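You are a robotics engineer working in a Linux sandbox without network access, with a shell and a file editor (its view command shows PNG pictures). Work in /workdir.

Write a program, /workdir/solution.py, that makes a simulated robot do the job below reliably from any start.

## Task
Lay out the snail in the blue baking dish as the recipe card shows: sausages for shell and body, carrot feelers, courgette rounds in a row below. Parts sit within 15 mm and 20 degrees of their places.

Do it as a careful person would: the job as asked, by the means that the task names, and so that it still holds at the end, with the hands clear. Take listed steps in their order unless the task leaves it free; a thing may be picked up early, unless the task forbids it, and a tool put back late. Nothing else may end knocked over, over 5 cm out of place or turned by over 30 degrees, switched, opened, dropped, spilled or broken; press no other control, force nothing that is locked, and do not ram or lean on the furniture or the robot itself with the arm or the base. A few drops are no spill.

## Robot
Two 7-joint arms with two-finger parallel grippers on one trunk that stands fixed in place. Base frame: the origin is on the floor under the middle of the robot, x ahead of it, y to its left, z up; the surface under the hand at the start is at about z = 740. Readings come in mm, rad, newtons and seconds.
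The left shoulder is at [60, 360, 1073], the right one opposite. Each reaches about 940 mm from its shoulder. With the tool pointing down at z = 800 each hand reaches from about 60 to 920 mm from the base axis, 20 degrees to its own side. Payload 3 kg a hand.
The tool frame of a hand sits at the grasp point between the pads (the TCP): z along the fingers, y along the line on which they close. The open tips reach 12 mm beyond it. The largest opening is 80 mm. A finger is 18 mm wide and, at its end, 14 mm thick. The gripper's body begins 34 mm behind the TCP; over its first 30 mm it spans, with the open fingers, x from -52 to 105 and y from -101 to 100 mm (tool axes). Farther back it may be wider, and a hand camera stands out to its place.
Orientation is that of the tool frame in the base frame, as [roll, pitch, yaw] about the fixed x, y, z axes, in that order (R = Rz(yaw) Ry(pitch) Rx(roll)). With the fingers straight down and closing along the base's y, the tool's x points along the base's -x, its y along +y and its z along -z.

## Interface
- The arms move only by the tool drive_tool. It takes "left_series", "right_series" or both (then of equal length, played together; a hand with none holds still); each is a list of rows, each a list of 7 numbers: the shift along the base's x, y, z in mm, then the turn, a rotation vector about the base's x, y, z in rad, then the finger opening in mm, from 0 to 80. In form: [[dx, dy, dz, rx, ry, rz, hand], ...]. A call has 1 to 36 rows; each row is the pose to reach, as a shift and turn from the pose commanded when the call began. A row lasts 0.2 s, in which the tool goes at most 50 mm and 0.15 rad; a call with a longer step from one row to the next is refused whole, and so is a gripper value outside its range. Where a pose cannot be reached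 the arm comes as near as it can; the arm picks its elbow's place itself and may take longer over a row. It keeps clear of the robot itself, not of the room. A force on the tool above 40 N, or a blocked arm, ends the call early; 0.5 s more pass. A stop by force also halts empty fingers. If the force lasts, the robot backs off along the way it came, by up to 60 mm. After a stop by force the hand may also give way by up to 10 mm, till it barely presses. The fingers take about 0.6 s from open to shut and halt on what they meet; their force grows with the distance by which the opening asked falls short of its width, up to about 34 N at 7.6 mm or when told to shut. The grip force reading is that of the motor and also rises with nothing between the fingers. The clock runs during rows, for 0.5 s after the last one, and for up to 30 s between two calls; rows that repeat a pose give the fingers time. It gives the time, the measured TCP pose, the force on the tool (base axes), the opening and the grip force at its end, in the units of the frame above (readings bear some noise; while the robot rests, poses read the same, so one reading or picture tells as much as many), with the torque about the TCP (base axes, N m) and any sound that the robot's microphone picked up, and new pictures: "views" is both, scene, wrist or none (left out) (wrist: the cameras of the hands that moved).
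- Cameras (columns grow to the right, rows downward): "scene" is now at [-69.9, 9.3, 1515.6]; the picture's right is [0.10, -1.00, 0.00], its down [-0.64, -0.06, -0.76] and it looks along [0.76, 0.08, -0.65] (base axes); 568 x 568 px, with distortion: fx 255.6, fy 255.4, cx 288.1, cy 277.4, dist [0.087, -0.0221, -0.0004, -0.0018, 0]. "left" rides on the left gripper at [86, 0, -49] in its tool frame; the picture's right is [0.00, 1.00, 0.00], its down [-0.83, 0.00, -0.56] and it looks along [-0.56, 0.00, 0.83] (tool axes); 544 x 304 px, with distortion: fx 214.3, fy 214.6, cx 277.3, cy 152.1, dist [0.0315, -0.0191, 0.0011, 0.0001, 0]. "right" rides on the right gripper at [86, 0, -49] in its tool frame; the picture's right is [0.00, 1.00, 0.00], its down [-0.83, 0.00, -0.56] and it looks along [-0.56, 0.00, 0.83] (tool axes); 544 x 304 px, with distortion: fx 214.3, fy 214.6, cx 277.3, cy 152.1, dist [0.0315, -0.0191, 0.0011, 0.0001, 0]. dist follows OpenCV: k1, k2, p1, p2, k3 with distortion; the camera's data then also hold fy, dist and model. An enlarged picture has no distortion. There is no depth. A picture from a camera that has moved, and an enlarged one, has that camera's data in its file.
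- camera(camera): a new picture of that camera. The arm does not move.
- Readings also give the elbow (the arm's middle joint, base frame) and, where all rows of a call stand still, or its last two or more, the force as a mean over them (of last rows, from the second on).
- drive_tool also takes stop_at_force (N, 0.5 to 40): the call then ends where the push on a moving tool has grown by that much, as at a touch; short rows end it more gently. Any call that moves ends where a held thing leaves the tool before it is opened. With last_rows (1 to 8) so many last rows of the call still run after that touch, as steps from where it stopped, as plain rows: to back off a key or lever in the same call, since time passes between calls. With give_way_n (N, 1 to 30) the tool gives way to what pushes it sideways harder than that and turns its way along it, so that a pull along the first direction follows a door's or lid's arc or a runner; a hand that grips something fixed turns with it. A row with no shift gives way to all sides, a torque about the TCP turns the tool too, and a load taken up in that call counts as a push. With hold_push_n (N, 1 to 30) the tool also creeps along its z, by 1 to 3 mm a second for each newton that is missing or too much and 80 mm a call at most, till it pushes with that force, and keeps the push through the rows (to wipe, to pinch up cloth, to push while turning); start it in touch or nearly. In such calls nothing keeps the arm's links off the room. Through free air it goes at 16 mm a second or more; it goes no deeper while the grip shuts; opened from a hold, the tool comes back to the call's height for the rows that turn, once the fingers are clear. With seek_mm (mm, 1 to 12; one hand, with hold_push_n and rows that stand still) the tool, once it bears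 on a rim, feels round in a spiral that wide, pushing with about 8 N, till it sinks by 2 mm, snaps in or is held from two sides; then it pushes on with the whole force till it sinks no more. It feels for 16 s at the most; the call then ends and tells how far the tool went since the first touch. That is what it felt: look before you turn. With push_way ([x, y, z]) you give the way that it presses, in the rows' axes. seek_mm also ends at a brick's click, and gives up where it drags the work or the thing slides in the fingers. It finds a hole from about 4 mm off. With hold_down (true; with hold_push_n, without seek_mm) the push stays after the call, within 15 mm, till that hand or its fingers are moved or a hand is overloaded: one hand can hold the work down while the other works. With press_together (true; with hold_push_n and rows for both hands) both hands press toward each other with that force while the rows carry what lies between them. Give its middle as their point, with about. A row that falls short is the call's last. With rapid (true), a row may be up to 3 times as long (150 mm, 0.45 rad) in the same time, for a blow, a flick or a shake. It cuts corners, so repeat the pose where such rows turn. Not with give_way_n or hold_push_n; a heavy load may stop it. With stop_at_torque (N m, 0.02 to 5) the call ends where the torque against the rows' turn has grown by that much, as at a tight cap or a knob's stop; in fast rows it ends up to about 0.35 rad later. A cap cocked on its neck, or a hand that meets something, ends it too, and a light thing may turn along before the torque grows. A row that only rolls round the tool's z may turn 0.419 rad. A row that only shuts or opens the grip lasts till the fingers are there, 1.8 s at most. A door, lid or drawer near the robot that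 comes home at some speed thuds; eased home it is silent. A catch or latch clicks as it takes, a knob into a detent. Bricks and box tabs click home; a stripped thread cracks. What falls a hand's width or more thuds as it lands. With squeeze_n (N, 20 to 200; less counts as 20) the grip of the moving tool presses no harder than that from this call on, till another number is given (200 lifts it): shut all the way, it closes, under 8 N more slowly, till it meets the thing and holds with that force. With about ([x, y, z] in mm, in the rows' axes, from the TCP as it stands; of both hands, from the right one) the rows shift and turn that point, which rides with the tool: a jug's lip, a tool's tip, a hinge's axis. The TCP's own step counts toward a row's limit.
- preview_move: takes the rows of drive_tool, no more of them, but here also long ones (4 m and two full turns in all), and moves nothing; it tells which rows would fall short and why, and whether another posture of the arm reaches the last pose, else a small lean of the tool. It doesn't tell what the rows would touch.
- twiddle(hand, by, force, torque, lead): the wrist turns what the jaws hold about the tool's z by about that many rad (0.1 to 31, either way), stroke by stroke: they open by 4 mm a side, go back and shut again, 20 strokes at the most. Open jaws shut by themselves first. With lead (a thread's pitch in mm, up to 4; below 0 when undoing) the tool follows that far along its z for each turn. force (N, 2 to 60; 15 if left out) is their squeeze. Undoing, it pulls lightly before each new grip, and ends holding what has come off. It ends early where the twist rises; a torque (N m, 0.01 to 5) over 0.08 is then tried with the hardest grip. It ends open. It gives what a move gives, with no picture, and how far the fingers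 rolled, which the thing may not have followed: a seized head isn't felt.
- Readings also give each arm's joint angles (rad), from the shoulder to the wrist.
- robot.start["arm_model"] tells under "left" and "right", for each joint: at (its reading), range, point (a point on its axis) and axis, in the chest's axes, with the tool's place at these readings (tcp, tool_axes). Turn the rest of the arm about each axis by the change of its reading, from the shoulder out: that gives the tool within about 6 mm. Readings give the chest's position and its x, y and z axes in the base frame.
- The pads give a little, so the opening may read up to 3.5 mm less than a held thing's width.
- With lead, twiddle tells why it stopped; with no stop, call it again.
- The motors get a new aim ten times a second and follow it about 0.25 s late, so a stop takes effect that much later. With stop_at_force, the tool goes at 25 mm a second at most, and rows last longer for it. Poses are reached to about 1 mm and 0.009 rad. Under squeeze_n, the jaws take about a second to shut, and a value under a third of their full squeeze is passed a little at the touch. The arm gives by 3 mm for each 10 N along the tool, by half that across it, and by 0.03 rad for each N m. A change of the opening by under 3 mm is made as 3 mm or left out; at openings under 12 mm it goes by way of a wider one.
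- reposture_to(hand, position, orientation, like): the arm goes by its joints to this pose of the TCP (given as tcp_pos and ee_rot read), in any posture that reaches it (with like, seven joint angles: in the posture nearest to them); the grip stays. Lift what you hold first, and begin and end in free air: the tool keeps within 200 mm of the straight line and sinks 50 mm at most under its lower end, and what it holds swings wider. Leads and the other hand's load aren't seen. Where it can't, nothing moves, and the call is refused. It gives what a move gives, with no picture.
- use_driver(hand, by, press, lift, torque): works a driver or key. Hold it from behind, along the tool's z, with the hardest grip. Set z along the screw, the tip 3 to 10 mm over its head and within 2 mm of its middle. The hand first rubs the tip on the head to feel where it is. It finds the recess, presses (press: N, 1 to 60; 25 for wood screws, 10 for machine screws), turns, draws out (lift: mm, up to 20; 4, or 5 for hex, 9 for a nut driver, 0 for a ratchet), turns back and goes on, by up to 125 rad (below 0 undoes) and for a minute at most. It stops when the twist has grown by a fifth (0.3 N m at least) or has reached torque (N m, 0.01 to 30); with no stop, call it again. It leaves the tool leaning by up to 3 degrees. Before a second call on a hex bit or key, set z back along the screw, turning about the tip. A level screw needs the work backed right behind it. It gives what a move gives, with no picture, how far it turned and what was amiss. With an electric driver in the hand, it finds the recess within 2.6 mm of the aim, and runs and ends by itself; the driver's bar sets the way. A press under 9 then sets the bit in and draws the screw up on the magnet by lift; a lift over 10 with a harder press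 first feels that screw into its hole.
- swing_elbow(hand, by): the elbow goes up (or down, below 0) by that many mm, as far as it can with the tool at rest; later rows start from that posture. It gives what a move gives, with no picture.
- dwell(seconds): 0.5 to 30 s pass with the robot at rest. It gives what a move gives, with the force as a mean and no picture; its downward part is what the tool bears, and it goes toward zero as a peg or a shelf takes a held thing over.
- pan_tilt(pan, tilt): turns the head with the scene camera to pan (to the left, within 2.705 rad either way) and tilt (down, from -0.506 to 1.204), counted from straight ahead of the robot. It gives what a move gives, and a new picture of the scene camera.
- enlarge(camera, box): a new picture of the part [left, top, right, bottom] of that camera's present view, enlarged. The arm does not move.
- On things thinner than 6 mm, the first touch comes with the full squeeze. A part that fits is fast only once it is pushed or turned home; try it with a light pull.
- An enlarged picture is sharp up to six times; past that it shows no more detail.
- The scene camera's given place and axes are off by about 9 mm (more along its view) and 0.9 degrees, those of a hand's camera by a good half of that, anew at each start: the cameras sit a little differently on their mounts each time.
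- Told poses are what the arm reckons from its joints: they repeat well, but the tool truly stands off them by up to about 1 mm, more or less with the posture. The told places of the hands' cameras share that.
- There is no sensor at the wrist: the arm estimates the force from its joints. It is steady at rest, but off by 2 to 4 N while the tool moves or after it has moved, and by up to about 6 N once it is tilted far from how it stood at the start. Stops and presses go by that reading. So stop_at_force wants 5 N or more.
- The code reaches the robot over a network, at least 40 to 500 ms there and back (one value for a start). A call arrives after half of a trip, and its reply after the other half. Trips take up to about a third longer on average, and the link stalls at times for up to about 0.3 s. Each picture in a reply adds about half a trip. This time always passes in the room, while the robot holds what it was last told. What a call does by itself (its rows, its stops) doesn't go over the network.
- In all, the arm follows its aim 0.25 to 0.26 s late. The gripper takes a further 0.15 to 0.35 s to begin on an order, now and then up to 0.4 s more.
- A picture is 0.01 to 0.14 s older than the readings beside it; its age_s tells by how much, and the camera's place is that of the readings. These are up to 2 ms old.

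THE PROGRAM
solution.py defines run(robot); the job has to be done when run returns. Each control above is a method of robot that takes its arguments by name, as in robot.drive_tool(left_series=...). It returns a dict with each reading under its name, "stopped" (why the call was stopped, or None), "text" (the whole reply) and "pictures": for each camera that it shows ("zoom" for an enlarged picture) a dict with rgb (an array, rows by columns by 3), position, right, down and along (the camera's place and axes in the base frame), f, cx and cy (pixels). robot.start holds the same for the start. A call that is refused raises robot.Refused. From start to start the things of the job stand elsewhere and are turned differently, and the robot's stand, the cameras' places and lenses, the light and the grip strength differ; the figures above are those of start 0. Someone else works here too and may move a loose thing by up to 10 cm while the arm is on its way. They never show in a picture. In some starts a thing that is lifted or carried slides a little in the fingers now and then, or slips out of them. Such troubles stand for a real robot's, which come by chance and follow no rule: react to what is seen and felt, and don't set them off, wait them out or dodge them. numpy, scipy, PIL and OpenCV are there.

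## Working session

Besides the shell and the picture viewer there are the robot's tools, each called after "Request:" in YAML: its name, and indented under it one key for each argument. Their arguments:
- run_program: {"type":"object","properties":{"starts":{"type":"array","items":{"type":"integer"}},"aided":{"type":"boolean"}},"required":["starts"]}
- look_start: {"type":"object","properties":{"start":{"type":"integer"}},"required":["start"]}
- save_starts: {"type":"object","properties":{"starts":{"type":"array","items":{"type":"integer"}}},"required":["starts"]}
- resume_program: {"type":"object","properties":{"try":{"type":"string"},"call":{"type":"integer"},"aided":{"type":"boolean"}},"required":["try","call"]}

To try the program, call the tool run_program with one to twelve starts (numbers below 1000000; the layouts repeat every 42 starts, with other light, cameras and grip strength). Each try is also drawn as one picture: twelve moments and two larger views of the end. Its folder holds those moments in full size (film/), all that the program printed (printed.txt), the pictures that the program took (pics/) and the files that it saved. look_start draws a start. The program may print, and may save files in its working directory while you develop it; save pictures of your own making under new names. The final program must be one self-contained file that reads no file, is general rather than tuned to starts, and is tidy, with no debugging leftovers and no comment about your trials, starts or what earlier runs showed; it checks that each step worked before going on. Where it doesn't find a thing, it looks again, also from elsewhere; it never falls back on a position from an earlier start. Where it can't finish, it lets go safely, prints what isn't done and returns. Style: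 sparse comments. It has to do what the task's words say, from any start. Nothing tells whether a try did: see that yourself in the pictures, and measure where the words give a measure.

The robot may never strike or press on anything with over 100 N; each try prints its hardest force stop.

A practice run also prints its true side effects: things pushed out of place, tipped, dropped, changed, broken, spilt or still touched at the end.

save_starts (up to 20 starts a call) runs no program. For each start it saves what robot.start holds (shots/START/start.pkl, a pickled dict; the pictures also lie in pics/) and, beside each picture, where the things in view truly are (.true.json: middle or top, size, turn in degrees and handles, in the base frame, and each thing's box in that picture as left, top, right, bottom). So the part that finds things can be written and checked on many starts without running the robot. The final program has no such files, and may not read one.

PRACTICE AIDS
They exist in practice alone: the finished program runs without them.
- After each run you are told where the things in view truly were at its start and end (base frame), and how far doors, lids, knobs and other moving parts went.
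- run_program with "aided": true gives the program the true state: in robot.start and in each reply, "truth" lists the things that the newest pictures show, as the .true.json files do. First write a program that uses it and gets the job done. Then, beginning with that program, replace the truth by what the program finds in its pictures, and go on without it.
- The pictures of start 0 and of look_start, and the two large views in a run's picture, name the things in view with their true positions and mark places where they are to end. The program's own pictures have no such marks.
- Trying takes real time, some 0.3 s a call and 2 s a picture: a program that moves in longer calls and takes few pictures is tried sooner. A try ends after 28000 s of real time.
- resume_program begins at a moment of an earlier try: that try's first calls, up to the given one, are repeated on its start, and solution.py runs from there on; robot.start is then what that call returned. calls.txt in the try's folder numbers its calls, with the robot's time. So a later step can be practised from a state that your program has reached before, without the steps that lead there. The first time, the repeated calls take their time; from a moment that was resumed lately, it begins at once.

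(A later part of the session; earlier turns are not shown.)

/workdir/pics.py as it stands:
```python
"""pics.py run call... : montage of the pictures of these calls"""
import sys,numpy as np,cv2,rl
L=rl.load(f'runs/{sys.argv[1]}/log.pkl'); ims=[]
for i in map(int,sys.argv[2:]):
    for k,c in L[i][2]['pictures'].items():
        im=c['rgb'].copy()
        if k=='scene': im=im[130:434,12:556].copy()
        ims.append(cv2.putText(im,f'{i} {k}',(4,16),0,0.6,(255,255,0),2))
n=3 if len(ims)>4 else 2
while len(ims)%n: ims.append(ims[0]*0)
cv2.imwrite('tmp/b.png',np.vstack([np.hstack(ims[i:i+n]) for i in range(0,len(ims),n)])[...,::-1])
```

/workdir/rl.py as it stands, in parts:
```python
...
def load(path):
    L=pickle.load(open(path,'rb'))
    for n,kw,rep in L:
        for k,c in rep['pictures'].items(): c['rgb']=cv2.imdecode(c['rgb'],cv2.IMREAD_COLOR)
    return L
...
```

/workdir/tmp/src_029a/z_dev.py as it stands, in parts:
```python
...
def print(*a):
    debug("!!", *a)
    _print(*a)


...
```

Request:
run_program:
  starts: [1,4,8,136,145,169,178,184]

```text
start 1: the program ran to its end; ended at 1002 s after 305 calls; force stops 0; side effects: none; picture: runs/040_start1/film.png
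truly, at the start (base frame, mm): tight curled sausage middle [532.0, 265.0, 752.0], turned 86.0 degrees; horseshoe sausage middle [877.0, 540.0, 761.0], turned -136.0 degrees; short curved sausage middle [545.0, 379.0, 760.0], turned 24.0 degrees; short curved sausage middle [715.0, 433.0, 761.0], turned 86.0 degrees; long curved sausage middle [736.0, 556.0, 759.0], turned 101.0 degrees; long curved sausage middle [591.0, 503.0, 761.0], turned 69.0 degrees; straight sausage middle [514.0, -194.0, 749.0], turned -72.0 degrees; straight sausage middle [790.0, -272.0, 761.0], turned 0.0 degrees; carrot stick middle [901.0, -190.0, 755.0], turned 31.0 degrees; carrot stick middle [703.0, -322.0, 746.0], turned -170.0 degrees; courgette round middle [784.0, -107.0, 759.0], turned -13.0 degrees; courgette round middle [879.0, -268.0, 759.0], turned 147.0 degrees; courgette round middle [720.0, -125.0, 759.0], turned 10.0 degrees; courgette round middle [772.0, -205.0, 759.0], turned 0.0 degrees; courgette round middle [516.0, -89.0, 747.0], turned -38.0 degrees; courgette round middle [657.0, -216.0, 759.0], turned 160.0 degrees
truly, at the end (base frame, mm): tight curled sausage middle [600.0, -262.0, 761.0], turned 1.0 degrees; horseshoe sausage middle [736.0, 185.0, 767.0], turned 3.0 degrees; short curved sausage middle [544.0, 379.0, 760.0], turned 25.0 degrees; short curved sausage middle [679.0, -1.0, 767.0], turned 154.0 degrees; long curved sausage middle [736.0, 556.0, 759.0], turned 101.0 degrees; long curved sausage middle [702.0, -201.0, 761.0], turned 103.0 degrees; straight sausage middle [514.0, -194.0, 749.0], turned -72.0 degrees; straight sausage middle [790.0, -272.0, 761.0], turned 0.0 degrees; carrot stick middle [901.0, -190.0, 755.0], turned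 31.0 degrees; carrot stick middle [703.0, -322.0, 746.0], turned -170.0 degrees; courgette round middle [784.0, -107.0, 759.0], turned -13.0 degrees; courgette round middle [879.0, -268.0, 759.0], turned 147.0 degrees; courgette round middle [720.0, -125.0, 759.0], turned 10.0 degrees; courgette round middle [772.0, -205.0, 759.0], turned 0.0 degrees; courgette round middle [516.0, -89.0, 747.0], turned -38.0 degrees; courgette round middle [657.0, -216.0, 759.0], turned 160.0 degrees
Trouble: something seems to have moved.

start 4: the program ran to its end; ended at 1015 s after 310 calls; force stops 0; side effects: none; picture: runs/040_start4/film.png
truly, at the start (base frame, mm): tight curled sausage middle [567.0, 501.0, 761.0], turned 75.0 degrees; horseshoe sausage middle [790.0, 425.0, 761.0], turned 0.0 degrees; short curved sausage middle [665.0, 435.0, 761.0], turned -32.0 degrees; short curved sausage middle [775.0, 597.0, 761.0], turned 84.0 degrees; long curved sausage middle [800.0, 502.0, 761.0], turned 0.0 degrees; long curved sausage middle [668.0, 583.0, 761.0], turned -178.0 degrees; straight sausage middle [504.0, -128.0, 749.0], turned -109.0 degrees; straight sausage middle [807.0, -254.0, 761.0], turned -149.0 degrees; carrot stick middle [911.0, -231.0, 746.0], turned 77.0 degrees; carrot stick middle [886.0, -122.0, 758.0], turned -109.0 degrees; courgette round middle [819.0, -80.0, 759.0], turned -20.0 degrees; courgette round middle [822.0, -171.0, 759.0], turned -148.0 degrees; courgette round middle [720.0, -75.0, 759.0], turned 10.0 degrees; courgette round middle [709.0, -256.0, 759.0], turned 94.0 degrees; courgette round middle [655.0, -75.0, 759.0], turned 110.0 degrees; courgette round middle [664.0, -134.0, 759.0], turned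 -18.0 degrees
truly, at the end (base frame, mm): tight curled sausage middle [581.0, -152.0, 761.0], turned -61.0 degrees; horseshoe sausage middle [739.0, 233.0, 767.0], turned 0.0 degrees; short curved sausage middle [665.0, 435.0, 761.0], turned -32.0 degrees; short curved sausage middle [748.0, 62.0, 767.0], turned 42.0 degrees; long curved sausage middle [762.0, 449.0, 761.0], turned 120.0 degrees; long curved sausage middle [668.0, 583.0, 761.0], turned -178.0 degrees; straight sausage middle [504.0, -128.0, 749.0], turned -109.0 degrees; straight sausage middle [807.0, -254.0, 761.0], turned -149.0 degrees; carrot stick middle [911.0, -231.0, 746.0], turned 77.0 degrees; carrot stick middle [886.0, -122.0, 758.0], turned -109.0 degrees; courgette round middle [819.0, -80.0, 759.0], turned -20.0 degrees; courgette round middle [822.0, -171.0, 759.0], turned -148.0 degrees; courgette round middle [720.0, -75.0, 759.0], turned 10.0 degrees; courgette round middle [709.0, -256.0, 759.0], turned 94.0 degrees; courgette round middle [655.0, -75.0, 759.0], turned 110.0 degrees; courgette round middle [664.0, -134.0, 759.0], turned -18.0 degrees

start 8: the program ran to its end; ended at 1032 s after 306 calls; force stops 0; side effects: none; picture: runs/040_start8/film.png
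truly, at the start (base frame, mm): tight curled sausage middle [534.0, 450.0, 761.0], turned -135.0 degrees; horseshoe sausage middle [737.0, 477.0, 761.0], turned -77.0 degrees; short curved sausage middle [446.0, 327.0, 749.0], turned -161.0 degrees; short curved sausage middle [633.0, 522.0, 761.0], turned 25.0 degrees; long curved sausage middle [853.0, 516.0, 757.0], turned 107.0 degrees; long curved sausage middle [614.0, 616.0, 754.0], turned -4.0 degrees; straight sausage middle [533.0, -202.0, 761.0], turned 91.0 degrees; straight sausage middle [714.0, -234.0, 761.0], turned 110.0 degrees; carrot stick middle [810.0, -144.0, 758.0], turned -35.0 degrees; carrot stick middle [837.0, -68.0, 758.0], turned -113.0 degrees; courgette round middle [650.0, -209.0, 759.0], turned -62.0 degrees; courgette round middle [793.0, -248.0, 759.0], turned -42.0 degrees; courgette round middle [737.0, -148.0, 759.0], turned -19.0 degrees; courgette round middle [730.0, -60.0, 759.0], turned -33.0 degrees; courgette round middle [459.0, -3.0, 747.0], turned -93.0 degrees; courgette round middle [465.0, -85.0, 747.0], turned 7.0 degrees
truly, at the end (base frame, mm): tight curled sausage middle [670.0, -132.0, 761.0], turned 29.0 degrees; horseshoe sausage middle [687.0, 234.0, 767.0], turned 0.0 degrees; short curved sausage middle [697.0, 63.0, 767.0], turned 42.0 degrees; short curved sausage middle [633.0, 522.0, 761.0], turned 25.0 degrees; long curved sausage middle [854.0, 516.0, 757.0], turned 107.0 degrees; long curved sausage middle [592.0, -191.0, 761.0], turned 90.0 degrees; straight sausage middle [533.0, -202.0, 761.0], turned 91.0 degrees; straight sausage middle [714.0, -234.0, 761.0], turned 110.0 degrees; carrot stick middle [810.0, -144.0, 758.0], turned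 -35.0 degrees; carrot stick middle [837.0, -68.0, 758.0], turned -113.0 degrees; courgette round middle [650.0, -209.0, 759.0], turned -62.0 degrees; courgette round middle [793.0, -248.0, 759.0], turned -42.0 degrees; courgette round middle [737.0, -148.0, 759.0], turned -19.0 degrees; courgette round middle [730.0, -60.0, 759.0], turned -33.0 degrees; courgette round middle [459.0, -3.0, 747.0], turned -93.0 degrees; courgette round middle [465.0, -85.0, 747.0], turned 7.0 degrees

start 136: the program ran to its end; ended at 944 s after 302 calls; force stops 0; side effects: none; picture: runs/040_start136/film.png
truly, at the start (base frame, mm): tight curled sausage middle [561.0, 268.0, 761.0], turned 36.0 degrees; horseshoe sausage middle [702.0, 296.0, 761.0], turned 44.0 degrees; short curved sausage middle [583.0, 415.0, 761.0], turned 108.0 degrees; long curved sausage middle [801.0, 432.0, 761.0], turned 81.0 degrees; long curved sausage middle [671.0, 429.0, 761.0], turned -59.0 degrees; straight sausage middle [559.0, -327.0, 761.0], turned 171.0 degrees; straight sausage middle [769.0, -419.0, 759.0], turned 111.0 degrees; carrot stick middle [839.0, -365.0, 758.0], turned -93.0 degrees; carrot stick middle [901.0, -338.0, 755.0], turned -168.0 degrees; courgette round middle [785.0, -225.0, 759.0], turned -90.0 degrees; courgette round middle [755.0, -293.0, 759.0], turned 8.0 degrees; courgette round middle [690.0, -386.0, 759.0], turned -21.0 degrees; courgette round middle [862.0, -237.0, 759.0], turned 128.0 degrees; courgette round middle [516.0, -178.0, 747.0], turned -91.0 degrees; courgette round middle [655.0, -297.0, 759.0], turned 160.0 degrees; courgette round middle [536.0, -36.0, 754.0], turned -28.0 degrees
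truly, at the end (base frame, mm): tight curled sausage middle [701.0, -242.0, 761.0], turned 89.0 degrees; horseshoe sausage middle [739.0, 84.0, 767.0], turned 0.0 degrees; short curved sausage middle [701.0, -25.0, 767.0], turned -4.0 degrees; short curved sausage middle [888.0, 448.0, 761.0], turned -67.0 degrees; long curved sausage middle [801.0, 432.0, 761.0], turned 81.0 degrees; long curved sausage middle [582.0, -242.0, 761.0], turned 90.0 degrees; straight sausage middle [559.0, -327.0, 761.0], turned 171.0 degrees; straight sausage middle [769.0, -419.0, 759.0], turned 111.0 degrees; carrot stick middle [839.0, -365.0, 758.0], turned -93.0 degrees; carrot stick middle [902.0, -338.0, 755.0], turned -168.0 degrees; courgette round middle [785.0, -225.0, 759.0], turned -90.0 degrees; courgette round middle [755.0, -293.0, 759.0], turned 8.0 degrees; courgette round middle [690.0, -386.0, 759.0], turned -21.0 degrees; courgette round middle [862.0, -237.0, 759.0], turned 128.0 degrees; courgette round middle [516.0, -178.0, 747.0], turned -91.0 degrees; courgette round middle [655.0, -297.0, 759.0], turned 160.0 degrees

start 145: the program ran to its end; ended at 949 s after 281 calls; force stops 0; side effects: none; picture: runs/040_start145/film.png
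truly, at the start (base frame, mm): tight curled sausage middle [524.0, 338.0, 761.0], turned 153.0 degrees; horseshoe sausage middle [814.0, 448.0, 761.0], turned -175.0 degrees; short curved sausage middle [590.0, 388.0, 761.0], turned 0.0 degrees; short curved sausage middle [719.0, 499.0, 761.0], turned 97.0 degrees; long curved sausage middle [734.0, 389.0, 761.0], turned 3.0 degrees; long curved sausage middle [537.0, 450.0, 761.0], turned -25.0 degrees; straight sausage middle [513.0, -288.0, 761.0], turned -101.0 degrees; straight sausage middle [851.0, -350.0, 758.0], turned -141.0 degrees; carrot stick middle [725.0, -172.0, 758.0], turned -35.0 degrees; carrot stick middle [785.0, -252.0, 758.0], turned 54.0 degrees; courgette round middle [852.0, -189.0, 754.0], turned -63.0 degrees; courgette round middle [654.0, -376.0, 753.0], turned -72.0 degrees; courgette round middle [723.0, -342.0, 759.0], turned -21.0 degrees; courgette round middle [782.0, -160.0, 759.0], turned -93.0 degrees; courgette round middle [446.0, -143.0, 747.0], turned 158.0 degrees; courgette round middle [608.0, -291.0, 759.0], turned -86.0 degrees
truly, at the end (base frame, mm): tight curled sausage middle [690.0, -231.0, 761.0], turned -5.0 degrees; horseshoe sausage middle [688.0, 134.0, 767.0], turned -1.0 degrees; short curved sausage middle [698.0, -35.0, 767.0], turned -136.0 degrees; short curved sausage middle [719.0, 499.0, 761.0], turned 97.0 degrees; long curved sausage middle [572.0, -210.0, 761.0], turned 91.0 degrees; long curved sausage middle [538.0, 450.0, 761.0], turned -25.0 degrees; straight sausage middle [513.0, -288.0, 761.0], turned -101.0 degrees; straight sausage middle [852.0, -350.0, 758.0], turned -140.0 degrees; carrot stick middle [725.0, -172.0, 758.0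], turned -35.0 degrees; carrot stick middle [785.0, -252.0, 758.0], turned 54.0 degrees; courgette round middle [852.0, -189.0, 754.0], turned -63.0 degrees; courgette round middle [654.0, -376.0, 753.0], turned -72.0 degrees; courgette round middle [723.0, -342.0, 759.0], turned -20.0 degrees; courgette round middle [782.0, -160.0, 759.0], turned -93.0 degrees; courgette round middle [446.0, -143.0, 747.0], turned 158.0 degrees; courgette round middle [608.0, -291.0, 759.0], turned -86.0 degrees
Trouble: something seems to have moved.

start 169: the program ran to its end; ended at 992 s after 313 calls; force stops 0; side effects: none; picture: runs/040_start169/film.png
truly, at the start (base frame, mm): tight curled sausage middle [533.0, 265.0, 752.0], turned 86.0 degrees; horseshoe sausage middle [877.0, 540.0, 761.0], turned -136.0 degrees; short curved sausage middle [545.0, 378.0, 760.0], turned 24.0 degrees; short curved sausage middle [716.0, 432.0, 761.0], turned 85.0 degrees; long curved sausage middle [737.0, 556.0, 759.0], turned 101.0 degrees; long curved sausage middle [592.0, 503.0, 761.0], turned 69.0 degrees; straight sausage middle [514.0, -194.0, 749.0], turned -72.0 degrees; straight sausage middle [790.0, -272.0, 761.0], turned 0.0 degrees; carrot stick middle [901.0, -191.0, 755.0], turned 31.0 degrees; carrot stick middle [703.0, -322.0, 746.0], turned -170.0 degrees; courgette round middle [784.0, -107.0, 759.0], turned -13.0 degrees; courgette round middle [879.0, -268.0, 759.0], turned 147.0 degrees; courgette round middle [720.0, -125.0, 759.0], turned 10.0 degrees; courgette round middle [772.0, -205.0, 759.0], turned 0.0 degrees; courgette round middle [516.0, -89.0, 747.0], turned -38.0 degrees; courgette round middle [657.0, -216.0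, 759.0], turned 160.0 degrees
truly, at the end (base frame, mm): tight curled sausage middle [601.0, -262.0, 761.0], turned -1.0 degrees; horseshoe sausage middle [739.0, 184.0, 767.0], turned 2.0 degrees; short curved sausage middle [545.0, 378.0, 760.0], turned 25.0 degrees; short curved sausage middle [681.0, 0.0, 767.0], turned 154.0 degrees; long curved sausage middle [737.0, 556.0, 759.0], turned 101.0 degrees; long curved sausage middle [702.0, -202.0, 761.0], turned 104.0 degrees; straight sausage middle [514.0, -194.0, 749.0], turned -72.0 degrees; straight sausage middle [790.0, -272.0, 761.0], turned 0.0 degrees; carrot stick middle [901.0, -191.0, 755.0], turned 31.0 degrees; carrot stick middle [703.0, -322.0, 746.0], turned -170.0 degrees; courgette round middle [784.0, -107.0, 759.0], turned -13.0 degrees; courgette round middle [879.0, -268.0, 759.0], turned 147.0 degrees; courgette round middle [720.0, -125.0, 759.0], turned 10.0 degrees; courgette round middle [772.0, -205.0, 759.0], turned 0.0 degrees; courgette round middle [516.0, -89.0, 747.0], turned -38.0 degrees; courgette round middle [657.0, -216.0, 759.0], turned 160.0 degrees
Trouble: something seems to have moved.

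start 178: the program ran to its end; ended at 897 s after 281 calls; force stops 0; side effects: none; picture: runs/040_start178/film.png
truly, at the start (base frame, mm): tight curled sausage middle [561.0, 268.0, 761.0], turned 36.0 degrees; horseshoe sausage middle [702.0, 295.0, 761.0], turned 44.0 degrees; short curved sausage middle [583.0, 415.0, 761.0], turned 108.0 degrees; short curved sausage middle [888.0, 447.0, 761.0], turned -67.0 degrees; long curved sausage middle [801.0, 432.0, 761.0], turned 81.0 degrees; long curved sausage middle [671.0, 429.0, 761.0], turned -59.0 degrees; straight sausage middle [559.0, -327.0, 761.0], turned 171.0 degrees; straight sausage middle [768.0, -419.0, 759.0], turned 111.0 degrees; carrot stick middle [839.0, -365.0, 758.0], turned -93.0 degrees; carrot stick middle [901.0, -338.0, 755.0], turned -168.0 degrees; courgette round middle [785.0, -225.0, 759.0], turned -90.0 degrees; courgette round middle [755.0, -293.0, 759.0], turned 8.0 degrees; courgette round middle [690.0, -386.0, 759.0], turned -21.0 degrees; courgette round middle [862.0, -237.0, 759.0], turned 128.0 degrees; courgette round middle [516.0, -178.0, 747.0], turned -91.0 degrees; courgette round middle [655.0, -297.0, 759.0], turned 160.0 degrees
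truly, at the end (base frame, mm): tight curled sausage middle [746.0, -86.0, 767.0], turned 2.0 degrees; horseshoe sausage middle [738.0, 84.0, 767.0], turned 0.0 degrees; short curved sausage middle [699.0, -19.0, 767.0], turned -117.0 degrees; short curved sausage middle [888.0, 447.0, 761.0], turned -67.0 degrees; long curved sausage middle [801.0, 432.0, 761.0], turned 81.0 degrees; long curved sausage middle [582.0, -242.0, 761.0], turned 89.0 degrees; straight sausage middle [559.0, -327.0, 761.0], turned 171.0 degrees; straight sausage middle [768.0, -420.0, 759.0], turned 111.0 degrees; carrot stick middle [839.0, -365.0, 758.0], turned -93.0 degrees; carrot stick middle [901.0, -338.0, 755.0], turned -168.0 degrees; courgette round middle [785.0, -225.0, 759.0], turned -90.0 degrees; courgette round middle [755.0, -293.0, 759.0], turned 8.0 degrees; courgette round middle [690.0, -386.0, 759.0], turned -21.0 degrees; courgette round middle [862.0, -237.0, 759.0], turned 128.0 degrees; courgette round middle [516.0, -178.0, 747.0], turned -91.0 degrees; courgette round middle [655.0, -297.0, 759.0], turned 160.0 degrees
Trouble: something seems to have moved.

start 184: the program ran to its end; ended at 1026 s after 298 calls; force stops 0; side effects: snail curl0 broken; picture: runs/040_start184/film.png
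truly, at the start (base frame, mm): tight curled sausage middle [502.0, 507.0, 749.0], turned 23.0 degrees; horseshoe sausage middle [751.0, 367.0, 761.0], turned -60.0 degrees; short curved sausage middle [456.0, 212.0, 749.0], turned 112.0 degrees; short curved sausage middle [635.0, 404.0, 761.0], turned -98.0 degrees; long curved sausage middle [828.0, 485.0, 761.0], turned 89.0 degrees; long curved sausage middle [485.0, 405.0, 758.0], turned -47.0 degrees; straight sausage middle [481.0, -272.0, 757.0], turned -3.0 degrees; straight sausage middle [686.0, -350.0, 761.0], turned -159.0 degrees; carrot stick middle [854.0, -172.0, 754.0], turned -153.0 degrees; carrot stick middle [762.0, -356.0, 758.0], turned -95.0 degrees; courgette round middle [847.0, -301.0, 755.0], turned 100.0 degrees; courgette round middle [753.0, -227.0, 759.0], turned -179.0 degrees; courgette round middle [658.0, -168.0, 759.0], turned 120.0 degrees; courgette round middle [670.0, -247.0, 759.0], turned 60.0 degrees; courgette round middle [488.0, -133.0, 754.0], turned 135.0 degrees; courgette round middle [574.0, -204.0, 759.0], turned 170.0 degrees
truly, at the end (base frame, mm): tight curled sausage middle [591.0, -272.0, 761.0], turned 0.0 degrees; horseshoe sausage middle [689.0, 135.0, 767.0], turned 2.0 degrees; short curved sausage middle [456.0, 212.0, 749.0], turned 112.0 degrees; short curved sausage middle [699.0, -35.0, 767.0], turned 44.0 degrees; long curved sausage middle [571.0, -331.0, 761.0], turned 179.0 degrees; long curved sausage middle [485.0, 405.0, 758.0], turned -47.0 degrees; straight sausage middle [480.0, -272.0, 757.0], turned -3.0 degrees; straight sausage middle [686.0, -350.0, 761.0], turned -159.0 degrees; carrot stick middle [854.0, -172.0, 754.0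], turned -153.0 degrees; carrot stick middle [762.0, -356.0, 758.0], turned -95.0 degrees; courgette round middle [848.0, -301.0, 755.0], turned 100.0 degrees; courgette round middle [753.0, -227.0, 759.0], turned -179.0 degrees; courgette round middle [658.0, -168.0, 759.0], turned 120.0 degrees; courgette round middle [670.0, -247.0, 759.0], turned 60.0 degrees; courgette round middle [488.0, -133.0, 754.0], turned 135.0 degrees; courgette round middle [574.0, -204.0, 759.0], turned 170.0 degrees
```

```bash
cd /workdir; python t_dg.py 040_start{1,4,8,136,145,169,178,184} | sed 's/040_start//; s/ -> [0-9.]*//g' | awk '{printf "%s\n",$0}' | grep -E "tight|^184|shift [2-9]|snap [2-9]" ; python t_dg.py 040_start{1,4,8,136,145,169,178,184} | awk '{print $3}' | sort | uniq -c; for s in 1 4 8 136 145 169 178 184; do echo "== $s" $(grep VERDICT runs/040_start$s/debug.txt | sed -E "s/.*VERDICT [01] //; s/'horseshoe': [-0-9.]*,? ?//; s/[{}']//g; s/True //"| tr '\n' ';'); done
```

```text
1 49 tight F 1.1  shift 0.4 snap 0.2 openings 47.1 34.2 | 46.4 23.9 | 59.7 22.0
1 75 tight F 1.2  shift 0.4 snap 1.1 openings 46.0 35.0 | 46.0 23.9 | 60.0 22.0
1 103 tight F 0.7  shift 1.1 snap 0.1 openings 46.0 34.6 | 45.6 23.9 | 59.7 22.0
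1 239 short F 3.9  shift 1.2 snap 2.1 openings 30.8 17.1 | 17.5 17.1 | 16.3 27.4
1 267 short F 3.2  shift 1.8 snap 2.2 openings 16.3 30.4 | 16.7 17.5 | 27.7 16.0
1 296 short F 3.5  shift 1.5 snap 2.4 openings 16.0 30.8 | 16.3 18.2 | 27.7 16.0
4 44 tight F 1.7  shift 0.9 snap 1.3 openings 21.7 63.0 | 22.7 48.8 | 31.2 46.9
4 70 tight F 0.5  shift 0.7 snap 0.2 openings 47.4 34.1 | 47.3 23.9 | 59.3 22.3
4 105 tight F 0.3  shift 0.5 snap 0.1 openings 21.8 63.2 | 23.0 47.9 | 31.0 47.3
4 243 short F 2.9  shift 2.0 snap 2.5 openings 30.8 17.0 | 18.2 17.2 | 17.3 27.3
8 43 tight F 1.2  shift 0.9 snap 0.5 openings 22.0 63.0 | 22.3 49.3 | 31.7 47.9
8 69 tight F 2.6  shift 1.4 snap 2.5 openings 47.9 33.8 | 48.2 23.8 | 60.1 22.3
8 97 tight F 1.4  shift 1.3 snap 1.3 openings 47.9 34.2 | 47.5 24.1 | 59.8 22.7
8 239 short F 3.0  shift 2.1 snap 1.6 openings 29.9 17.6 | 18.0 17.6 | 17.3 27.7
136 46 tight F 1.8  shift 1.3 snap 1.3 openings 62.6 21.6 | 50.4 22.1 | 47.5 31.2
136 72 tight F 4.2  shift 2.2 snap 1.7 openings 33.6 47.0 | 24.2 46.8 | 22.1 60.0
136 100 tight F 3.5  shift 1.1 snap 0.9 openings 34.1 46.6 | 24.0 46.3 | 22.1 59.5
145 45 tight F 0.7  shift 0.6 snap 0.5 openings 21.6 63.0 | 22.5 49.6 | 31.6 47.5
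145 71 tight F 0.9  shift 0.1 snap 0.2 openings 47.2 33.9 | 46.6 23.8 | 59.4 22.1
145 100 tight F 0.3  shift 0.2 snap 0.2 openings 45.9 33.9 | 45.1 23.7 | 59.2 22.1
145 272 short F 4.4  shift 2.1 snap 1.9 openings 30.8 17.1 | 17.6 17.4 | 16.6 27.8
169 59 tight F 1.2  shift 0.1 snap 0.1 openings 21.4 50.7 | 23.1 47.6 | 31.3 46.9
169 85 tight F 0.9  shift 0.5 snap 1.6 openings 46.6 34.7 | 46.2 24.1 | 60.2 21.8
169 111 tight F 1.6  shift 0.8 snap 1.4 openings 45.6 34.7 | 45.2 23.8 | 60.2 21.8
169 207 long F 2.7  shift 1.5 snap 2.1 openings 16.7 30.6 | 16.7 16.7 | 27.5 16.7
169 247 short F 4.2  shift 2.5 snap 2.9 openings 30.3 16.7 | 18.0 16.7 | 15.6 28.2
169 275 short F 2.8  shift 2.8 snap 2.4 openings 16.0 30.9 | 16.3 17.0 | 27.5 15.3
169 304 short F 4.6  shift 2.3 snap 4.2 openings 15.6 30.3 | 16.0 17.0 | 27.5 15.3
178 46 tight F 0.2  shift 0.4 snap 0.2 openings 62.4 22.0 | 50.0 22.4 | 47.6 31.6
178 72 tight F 1.1  shift 0.5 snap 0.4 openings 35.6 47.2 | 24.0 47.2 | 22.4 59.6
178 100 tight F 0.5  shift 0.4 snap 0.4 openings 34.0 47.6 | 24.0 47.6 | 22.4 59.2
178 247 short F 2.6  shift 2.3 snap 1.5 openings 30.4 17.2 | 18.0 17.6 | 17.2 27.6
184 43 tight F 0.5  shift 0.7 snap 0.1 openings 47.5 34.6 | 47.2 24.5 | 59.4 22.0
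184 70 tight F 2.0  shift 0.8 snap 1.4 openings 45.4 34.6 | 45.0 23.8 | 59.8 22.0
184 98 tight F 0.4  shift 0.4 snap 0.1 openings 44.6 34.6 | 44.3 24.1 | 60.1 22.0
184 138 long F 1.0  shift 1.1 snap 0.3 openings 17.6 30.6 | 17.6 18.0 | 27.7 17.6
184 166 long F 0.7  shift 0.6 snap 0.2 openings 17.6 30.6 | 17.6 18.0 | 27.7 17.6
184 194 long F 1.1  shift 1.6 snap 0.4 openings 17.6 30.6 | 17.6 18.0 | 27.7 17.6
184 233 short F 3.0  shift 1.2 snap 0.7 openings 31.0 17.3 | 18.0 17.3 | 17.3 27.4
184 261 short F 4.1  shift 1.6 snap 2.0 openings 30.2 16.9 | 18.0 17.3 | 17.3 27.4
184 289 short F 2.0  shift 0.6 snap 0.6 openings 30.2 17.3 | 18.0 17.3 | 17.3 27.4
     24 long
     23 short
     24 tight
== 1 tight: 0.52;tight: 0.15;long: 0.49;long: 0.15;short: 0.53;short: 0.12;
== 4 tight: 0.55;tight: 0.1;long: 0.49;long: 0.04;short: 0.54;short: 0.15;
== 8 tight: 0.54;tight: 0.17;long: 0.57;long: 0.17;short: 0.53;short: 0.15;
== 136 tight: 0.47;tight: 0.08;long: 0.5;long: 0.13;short: 0.48;short: 0.15;
== 145 tight: 0.54;tight: 0.04;long: 0.5;long: 0.01;False short: 0.07;short: 0.46;
== 169 tight: 0.58;tight: 0.15;long: 0.6;long: 0.22;short: 0.58;short: 0.17;
== 178 tight: 0.53;tight: 0.27;tight: 0.36, long: 0.2;tight: 0.5, long: -0.2;tight: 0.3, short: 0.16;tight: 0.53, short: -0.15;
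== 184 tight: 0.65;tight: 0.2;long: 0.6;long: 0.21;short: 0.63;short: 0.24;
```

```bash
cd /workdir; head -42 runs/040_start184/debug.txt | cut -c1-150
```

```text
[19]   left takes horseshoe [750.4 367.5 761. ] tilt 0 cost 0.3 direct True lean 0
[25]    held 0.67 [ 0.7  0.  -0.1] [ 0.  -0.   3.6] 18.7
[28]   left takes tight [501.5 507.3 749. ] tilt 0 cost 3.3 direct False lean 0
[31]    relay costs [1.  1.1 1.1 1.1 1.1 1.1]
[35]   turn over tight [590.  150.4 767. ] cost 2.3 left [ 4.3 -0.   5.9]
[40]    takeover cost 1.5 width 23.3 [602.6 -13.7 918. ] [-0.   1.9  7.9]
[43]    opening 24.5 for 23.3
[50]    untangle right
[56]    untangle left
[61]    VERDICT 0 True {'horseshoe': -0.65, 'tight': 0.65}
[61]   turn over tight [693.9 -34.2 767. ] cost 2.3 left [-4.3 -0.   5.9]
[65]    opening 45.4 for 51.7
[67]    takeover cost 1.5 width 23.3 [602.  -14.  931.4] [-0.  -1.9  7.9]
[70]    opening 23.8 for 23.3
[78]    untangle right
[85]    untangle left
[90]    VERDICT 1 True {'horseshoe': -0.2, 'tight': 0.2}
[90]   turn over tight [696.2 -34.4 767. ] cost 2.3 left [-4.3  0.   5.9]
[95]    takeover cost 1.5 width 23.3 [602.1 -12.7 931.3] [-0.  -1.9  7.9]
[98]    opening 24.1 for 23.3
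[106]   right takes tight [695.5 -34.9 767. ] tilt 0 cost 5.5 direct False lean 0
[106]    untangle right
[117]   left takes long [827.6 484.7 761. ] tilt 0 cost 0.4 direct True lean 0
[119]    untangle left
[126]    held 0.75 [-0.1  0.  -0. ] [-0.  -5.5 -0. ] 17.6
[129]   turn over long [694.9 -32.8 767. ] cost 1.4 left [-24.3 -11.1   5.9]
[134]    takeover cost 1.1 width 19.2 [578.5 -14.2 976. ] [23.6 11.1 13.8]
[145]    untangle right
[152]    untangle left
[157]    VERDICT 0 True {'horseshoe': -0.6, 'long': 0.6}
[157]   turn over long [695.2 -32.1 767. ] cost 1.4 left [-24.3 -11.1   5.9]
[162]    takeover cost 1.1 width 19.2 [578.7 -14.2 975.8] [23.6 11.1 13.8]
[173]    untangle right
[180]    untangle left
[185]    VERDICT 1 True {'horseshoe': -0.21, 'long': 0.21}
[185]   turn over long [694.7 -32.5 767. ] cost 1.4 left [-24.3 -11.1   5.9]
[190]    takeover cost 1.1 width 19.2 [578.9 -13.4 976. ] [23.6 11.1 13.8]
[201]    track long [694.9 -34.6 767. ] known True 2.5 0.01
[201]   right takes long [695.2 -32.1 767. ] tilt 0 cost 2.5 direct False lean 0
[201]    untangle right
[212]   left takes short [635.  403.8 761. ] tilt 0 cost 0.4 direct True lean 0
[214]    untangle left
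```

```bash
cd /workdir; python - <<'EOF'
import pickle
L=pickle.load(open('/workdir/runs/040_start184/log.pkl','rb'))
for i in range(28,117):
    n,kw,r=L[i]
    if 'left_gripper_force' in r and max(r['left_gripper_force'],r['right_gripper_force'])>3:
        h='left' if 'left_series' in kw else 'right' if 'right_series' in kw else n
        print(i,r['time_s'],h,len(kw.get(h+'_series',[])),'L',r['left_opening'],r['left_gripper_force'],r['left_ft_force'],'R',r['right_opening'],r['right_gripper_force'],r['right_ft_force'],(r.get('stopped') or '')[:60])
EOF
python pics.py 040_start184 63 66 74 94 102 104
```

```text
31 123.3 left 1 L 49.3 8.8 [0.7, 1.4, -0.6] R 79.9 0.0 [-1.3, -0.8, 0.1] 
32 127.7 left 14 L 47.2 17.5 [0.8, 0.3, -3.8] R 79.9 0.1 [-0.4, 0.4, -0.8] 
33 131.4 left 4 L 47.2 17.0 [1.4, 1.1, -1.0] R 79.9 0.1 [-0.4, 0.3, -0.8] stopped in row 4 (left hand): the force on the tool changed 
38 141.1 left 1 L 49.3 12.5 [0.1, -0.1, -2.5] R 79.9 0.1 [-0.8, 0.3, -0.4] 
39 142.8 left 4 L 47.5 16.4 [0.5, -0.1, -1.4] R 79.9 0.1 [-0.7, -0.3, -0.9] 
40 148.9 left 25 L 47.5 16.6 [3.1, -2.3, -0.8] R 79.9 0.0 [0.0, -2.3, -0.5] 
41 153.4 right 18 L 47.5 16.8 [3.2, -1.7, -1.2] R 34.6 0.0 [-1.4, -0.6, -1.1] 
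42 157.3 right 4 L 47.5 16.6 [3.6, -1.9, -1.2] R 34.6 0.0 [-0.5, -1.2, -2.2] 
43 158.9 right 1 L 47.2 15.5 [4.0, -1.8, -1.7] R 24.5 15.8 [-0.9, -1.2, -2.1] 
44 161.0 left 1 L 59.4 0.1 [3.7, -1.9, -0.8] R 22.0 17.8 [0.1, -1.4, -2.6] 
45 162.7 left 4 L 59.4 0.0 [3.8, -2.5, 1.2] R 21.6 16.8 [-0.6, -1.0, -1.8] 
46 169.8 left 30 L 59.4 0.1 [-0.6, -0.4, -0.9] R 21.6 16.7 [0.9, 0.8, -2.0] 
47 174.3 right 18 L 59.4 0.1 [-0.7, -0.5, -0.8] R 21.6 17.3 [-0.5, -0.5, -1.2] 
48 177.7 right 3 L 59.4 0.1 [-0.8, -0.4, -0.8] R 21.6 17.4 [0.2, -0.7, 1.0] stopped in row 3 (right hand): the force on the tool changed
64 227.1 left 1 L 47.5 6.9 [0.1, 0.2, -1.8] R 27.7 0.0 [-0.5, -1.6, -2.2] 
65 228.2 left 1 L 45.4 17.0 [-0.1, 0.2, -1.7] R 27.7 0.1 [-0.4, -1.7, -2.2] 
66 230.0 left 4 L 45.4 17.1 [0.5, -0.1, -2.0] R 27.7 0.1 [-0.5, -2.4, -2.0] 
67 234.4 left 16 L 45.4 17.0 [3.8, -2.5, -0.7] R 27.7 0.1 [-0.3, -1.8, -0.9] 
68 238.9 right 18 L 45.4 16.7 [3.1, -3.2, 0.6] R 34.6 0.0 [-0.3, 0.5, -1.5] 
69 242.8 right 4 L 45.4 17.1 [3.4, -3.2, 0.6] R 34.6 0.1 [-0.1, -0.8, -1.8] 
70 244.4 right 1 L 45.0 15.4 [3.3, -4.2, 2.9] R 23.8 17.0 [0.2, 0.6, -2.6] 
71 246.0 left 1 L 59.8 0.1 [3.0, -3.2, 0.9] R 22.0 16.9 [-0.4, -0.4, -2.1] 
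72 247.7 left 4 L 59.8 0.0 [2.8, -1.9, -0.2] R 22.0 16.3 [-0.7, -0.8, -2.1] 
73 255.2 left 30 L 59.8 0.1 [0.5, -0.5, -0.7] R 22.0 17.8 [-0.5, 0.7, -0.9] 
74 261.9 right 29 L 59.8 0.0 [0.4, -0.4, -0.9] R 21.6 17.1 [-1.9, -0.2, -0.1] 
75 265.7 right 14 L 59.8 0.1 [0.2, -0.2, -1.3] R 21.6 17.1 [-0.9, -1.9, -1.2] 
76 269.1 right 3 L 59.8 0.1 [0.9, -0.5, -1.4] R 21.6 17.4 [-0.2, -0.7, 1.5] stopped in row 3 (right hand): the force on the tool changed
93 323.8 left 1 L 48.2 11.6 [0.3, 0.1, -0.8] R 27.7 0.0 [-1.1, -0.4, -1.0] 
94 325.5 left 4 L 44.6 16.3 [0.9, 0.1, -1.3] R 27.7 0.1 [-1.5, -1.0, -0.9] 
95 329.8 left 16 L 44.6 16.7 [2.6, -3.3, -0.5] R 27.7 0.0 [-0.6, -1.0, -1.3] 
96 334.2 right 18 L 44.6 16.9 [3.1, -2.5, -0.2] R 34.6 0.0 [0.2, -1.4, -1.2] 
97 338.1 right 4 L 44.6 16.6 [3.0, -2.2, -0.4] R 34.6 0.2 [-0.5, -1.5, -2.8] 
98 339.7 right 1 L 44.3 16.3 [3.0, -2.6, -0.4] R 24.1 16.5 [-0.1, -1.3, -2.3] 
99 341.5 left 1 L 60.1 0.1 [2.7, -2.9, -0.5] R 22.0 17.4 [-0.1, -0.8, -1.8] 
100 343.2 left 4 L 60.1 0.0 [3.1, -2.7, -0.3] R 21.6 17.4 [-0.8, -0.6, -1.4] 
101 350.3 left 30 L 60.1 0.1 [0.5, -2.3, -1.8] R 21.6 17.3 [-0.6, 0.3, -1.2] 
102 357.0 right 29 L 60.1 0.0 [0.3, -1.5, -2.1] R 21.6 16.9 [-0.3, -1.2, -1.2] 
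103 360.7 right 14 L 60.1 0.1 [-0.1, -1.3, -1.5] R 21.6 16.4 [-0.7, -0.7, 0.1] 
104 364.1 right 3 L 60.1 0.0 [0.0, -1.3, -1.6] R 21.6 17.2 [-0.4, -1.4, -0.1] 
113 390.7 right 1 L 60.1 0.1 [0.7, 0.1, -1.7] R 22.3 13.4 [-1.9, -1.6, -0.4] 
114 394.3 right 12 L 60.1 0.1 [1.1, -0.2, -1.2] R 21.6 18.1 [-0.3, 0.4, -0.4] 
115 397.8 right 3 L 60.1 0.0 [1.4, -0.2, -1.3] R 21.6 17.9 [-0.9, -0.5, -0.3] stopped in row 3 (right hand): the force on the tool changed
```

View /workdir/tmp/b.png

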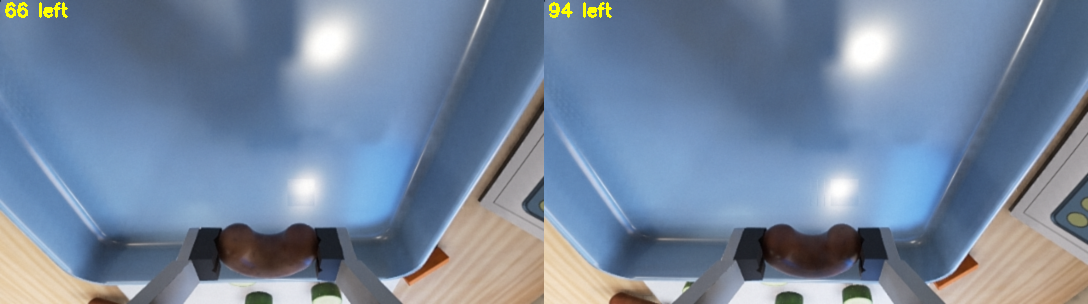

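```bash
cd /workdir; cat > solution.py <<'EOF'
def run(robot):
    print(robot.start["left_opening"], robot.start["right_opening"])
EOF
```

```text
(no output)
```

Request:
resume_program:
  try: "040_start184"
  call: 69

```text
start 184: the program ran to its end; ended at 243 s after 0 calls; force stops 0; side effects: snail curl0 broken; snail curl0 is still touched; picture: runs/041_start184/film.png
truly, at the start (base frame, mm): tight curled sausage middle [502.0, 507.0, 749.0], turned 23.0 degrees; horseshoe sausage middle [751.0, 367.0, 761.0], turned -60.0 degrees; short curved sausage middle [456.0, 212.0, 749.0], turned 112.0 degrees; short curved sausage middle [635.0, 404.0, 761.0], turned -98.0 degrees; long curved sausage middle [828.0, 485.0, 761.0], turned 89.0 degrees; long curved sausage middle [485.0, 405.0, 758.0], turned -47.0 degrees; straight sausage middle [481.0, -272.0, 757.0], turned -3.0 degrees; straight sausage middle [686.0, -350.0, 761.0], turned -159.0 degrees; carrot stick middle [854.0, -172.0, 754.0], turned -153.0 degrees; carrot stick middle [762.0, -356.0, 758.0], turned -95.0 degrees; courgette round middle [847.0, -301.0, 755.0], turned 100.0 degrees; courgette round middle [753.0, -227.0, 759.0], turned -179.0 degrees; courgette round middle [658.0, -168.0, 759.0], turned 120.0 degrees; courgette round middle [670.0, -247.0, 759.0], turned 60.0 degrees; courgette round middle [488.0, -133.0, 754.0], turned 135.0 degrees; courgette round middle [574.0, -204.0, 759.0], turned 170.0 degrees
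truly, at the end (base frame, mm): tight curled sausage middle [600.0, -7.0, 929.0], turned 0.0 degrees; horseshoe sausage middle [689.0, 135.0, 767.0], turned 2.0 degrees; short curved sausage middle [456.0, 212.0, 749.0], turned 112.0 degrees; short curved sausage middle [635.0, 404.0, 761.0], turned -98.0 degrees; long curved sausage middle [828.0, 485.0, 761.0], turned 89.0 degrees; long curved sausage middle [485.0, 405.0, 758.0], turned -47.0 degrees; straight sausage middle [480.0, -272.0, 757.0], turned -3.0 degrees; straight sausage middle [686.0, -350.0, 761.0], turned -159.0 degrees; carrot stick middle [854.0, -172.0, 754.0], turned -153.0 degrees; carrot stick middle [762.0, -356.0, 758.0], turned -95.0 degrees; courgette round middle [847.0, -301.0, 755.0], turned 100.0 degrees; courgette round middle [753.0, -227.0, 759.0], turned -179.0 degrees; courgette round middle [658.0, -168.0, 759.0], turned 120.0 degrees; courgette round middle [670.0, -247.0, 759.0], turned 60.0 degrees; courgette round middle [488.0, -133.0, 754.0], turned 135.0 degrees; courgette round middle [574.0, -204.0, 759.0], turned 170.0 degrees
45.4 34.6
```

Request:
resume_program:
  try: "040_start184"
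  call: 63

```text
start 184: the program ran to its end; ended at 226 s after 0 calls; force stops 0; side effects: snail curl0 broken; picture: runs/042_start184/film.png
truly, at the start (base frame, mm): tight curled sausage middle [502.0, 507.0, 749.0], turned 23.0 degrees; horseshoe sausage middle [751.0, 367.0, 761.0], turned -60.0 degrees; short curved sausage middle [456.0, 212.0, 749.0], turned 112.0 degrees; short curved sausage middle [635.0, 404.0, 761.0], turned -98.0 degrees; long curved sausage middle [828.0, 485.0, 761.0], turned 89.0 degrees; long curved sausage middle [485.0, 405.0, 758.0], turned -47.0 degrees; straight sausage middle [481.0, -272.0, 757.0], turned -3.0 degrees; straight sausage middle [686.0, -350.0, 761.0], turned -159.0 degrees; carrot stick middle [854.0, -172.0, 754.0], turned -153.0 degrees; carrot stick middle [762.0, -356.0, 758.0], turned -95.0 degrees; courgette round middle [847.0, -301.0, 755.0], turned 100.0 degrees; courgette round middle [753.0, -227.0, 759.0], turned -179.0 degrees; courgette round middle [658.0, -168.0, 759.0], turned 120.0 degrees; courgette round middle [670.0, -247.0, 759.0], turned 60.0 degrees; courgette round middle [488.0, -133.0, 754.0], turned 135.0 degrees; courgette round middle [574.0, -204.0, 759.0], turned 170.0 degrees
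truly, at the end (base frame, mm): tight curled sausage middle [694.0, -35.0, 767.0], turned -3.0 degrees; horseshoe sausage middle [689.0, 135.0, 767.0], turned 2.0 degrees; short curved sausage middle [456.0, 212.0, 749.0], turned 112.0 degrees; short curved sausage middle [635.0, 404.0, 761.0], turned -98.0 degrees; long curved sausage middle [828.0, 485.0, 761.0], turned 89.0 degrees; long curved sausage middle [485.0, 405.0, 758.0], turned -47.0 degrees; straight sausage middle [480.0, -272.0, 757.0], turned -3.0 degrees; straight sausage middle [686.0, -350.0, 761.0], turned -159.0 degrees; carrot stick middle [854.0, -172.0, 754.0], turned -153.0 degrees; carrot stick middle [762.0, -356.0, 758.0], turned -95.0 degrees; courgette round middle [847.0, -301.0, 755.0], turned 100.0 degrees; courgette round middle [753.0, -227.0, 759.0], turned -179.0 degrees; courgette round middle [658.0, -168.0, 759.0], turned 120.0 degrees; courgette round middle [670.0, -247.0, 759.0], turned 60.0 degrees; courgette round middle [488.0, -133.0, 754.0], turned 135.0 degrees; courgette round middle [574.0, -204.0, 759.0], turned 170.0 degrees
65.5 27.7
```

Request:
resume_program:
  try: "040_start184"
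  call: 42

```text
start 184: the program ran to its end; ended at 158 s after 0 calls; force stops 0; side effects: snail curl0 is still touched; picture: runs/043_start184/film.png
truly, at the start (base frame, mm): tight curled sausage middle [502.0, 507.0, 749.0], turned 23.0 degrees; horseshoe sausage middle [751.0, 367.0, 761.0], turned -60.0 degrees; short curved sausage middle [456.0, 212.0, 749.0], turned 112.0 degrees; short curved sausage middle [635.0, 404.0, 761.0], turned -98.0 degrees; long curved sausage middle [828.0, 485.0, 761.0], turned 89.0 degrees; long curved sausage middle [485.0, 405.0, 758.0], turned -47.0 degrees; straight sausage middle [481.0, -272.0, 757.0], turned -3.0 degrees; straight sausage middle [686.0, -350.0, 761.0], turned -159.0 degrees; carrot stick middle [854.0, -172.0, 754.0], turned -153.0 degrees; carrot stick middle [762.0, -356.0, 758.0], turned -95.0 degrees; courgette round middle [847.0, -301.0, 755.0], turned 100.0 degrees; courgette round middle [753.0, -227.0, 759.0], turned -179.0 degrees; courgette round middle [658.0, -168.0, 759.0], turned 120.0 degrees; courgette round middle [670.0, -247.0, 759.0], turned 60.0 degrees; courgette round middle [488.0, -133.0, 754.0], turned 135.0 degrees; courgette round middle [574.0, -204.0, 759.0], turned 170.0 degrees
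truly, at the end (base frame, mm): tight curled sausage middle [600.0, -6.0, 920.0], turned 0.0 degrees; horseshoe sausage middle [689.0, 135.0, 767.0], turned 2.0 degrees; short curved sausage middle [456.0, 212.0, 749.0], turned 112.0 degrees; short curved sausage middle [635.0, 404.0, 761.0], turned -98.0 degrees; long curved sausage middle [828.0, 485.0, 761.0], turned 89.0 degrees; long curved sausage middle [485.0, 405.0, 758.0], turned -47.0 degrees; straight sausage middle [480.0, -272.0, 757.0], turned -3.0 degrees; straight sausage middle [686.0, -350.0, 761.0], turned -159.0 degrees; carrot stick middle [854.0, -172.0, 754.0], turned -153.0 degrees; carrot stick middle [762.0, -356.0, 758.0], turned -95.0 degrees; courgette round middle [847.0, -301.0, 755.0], turned 100.0 degrees; courgette round middle [753.0, -227.0, 759.0], turned -179.0 degrees; courgette round middle [658.0, -168.0, 759.0], turned 120.0 degrees; courgette round middle [670.0, -247.0, 759.0], turned 60.0 degrees; courgette round middle [488.0, -133.0, 754.0], turned 135.0 degrees; courgette round middle [574.0, -204.0, 759.0], turned 170.0 degrees
47.5 34.6
```

Request:
resume_program:
  try: "040_start184"
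  call: 43

```text
start 184: the program ran to its end; ended at 159 s after 0 calls; force stops 0; side effects: snail curl0 broken; snail curl0 is still touched; picture: runs/044_start184/film.png
truly, at the start (base frame, mm): tight curled sausage middle [502.0, 507.0, 749.0], turned 23.0 degrees; horseshoe sausage middle [751.0, 367.0, 761.0], turned -60.0 degrees; short curved sausage middle [456.0, 212.0, 749.0], turned 112.0 degrees; short curved sausage middle [635.0, 404.0, 761.0], turned -98.0 degrees; long curved sausage middle [828.0, 485.0, 761.0], turned 89.0 degrees; long curved sausage middle [485.0, 405.0, 758.0], turned -47.0 degrees; straight sausage middle [481.0, -272.0, 757.0], turned -3.0 degrees; straight sausage middle [686.0, -350.0, 761.0], turned -159.0 degrees; carrot stick middle [854.0, -172.0, 754.0], turned -153.0 degrees; carrot stick middle [762.0, -356.0, 758.0], turned -95.0 degrees; courgette round middle [847.0, -301.0, 755.0], turned 100.0 degrees; courgette round middle [753.0, -227.0, 759.0], turned -179.0 degrees; courgette round middle [658.0, -168.0, 759.0], turned 120.0 degrees; courgette round middle [670.0, -247.0, 759.0], turned 60.0 degrees; courgette round middle [488.0, -133.0, 754.0], turned 135.0 degrees; courgette round middle [574.0, -204.0, 759.0], turned 170.0 degrees
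truly, at the end (base frame, mm): tight curled sausage middle [600.0, -6.0, 920.0], turned 0.0 degrees; horseshoe sausage middle [689.0, 135.0, 767.0], turned 2.0 degrees; short curved sausage middle [456.0, 212.0, 749.0], turned 112.0 degrees; short curved sausage middle [635.0, 404.0, 761.0], turned -98.0 degrees; long curved sausage middle [828.0, 485.0, 761.0], turned 89.0 degrees; long curved sausage middle [485.0, 405.0, 758.0], turned -47.0 degrees; straight sausage middle [480.0, -272.0, 757.0], turned -3.0 degrees; straight sausage middle [686.0, -350.0, 761.0], turned -159.0 degrees; carrot stick middle [762.0, -356.0, 758.0], turned -95.0 degrees; courgette round middle [753.0, -227.0, 759.0], turned -179.0 degrees; courgette round middle [658.0, -168.0, 759.0], turned 120.0 degrees; courgette round middle [670.0, -247.0, 759.0], turned 60.0 degrees; courgette round middle [488.0, -133.0, 754.0], turned 135.0 degrees; courgette round middle [574.0, -204.0, 759.0], turned 170.0 degrees; courgette round middle [494.0, -64.0, 756.0], turned -170.0 degrees; blue baking dish middle [670.0, 70.0, 772.0], turned -90.0 degrees
47.2 24.5
```

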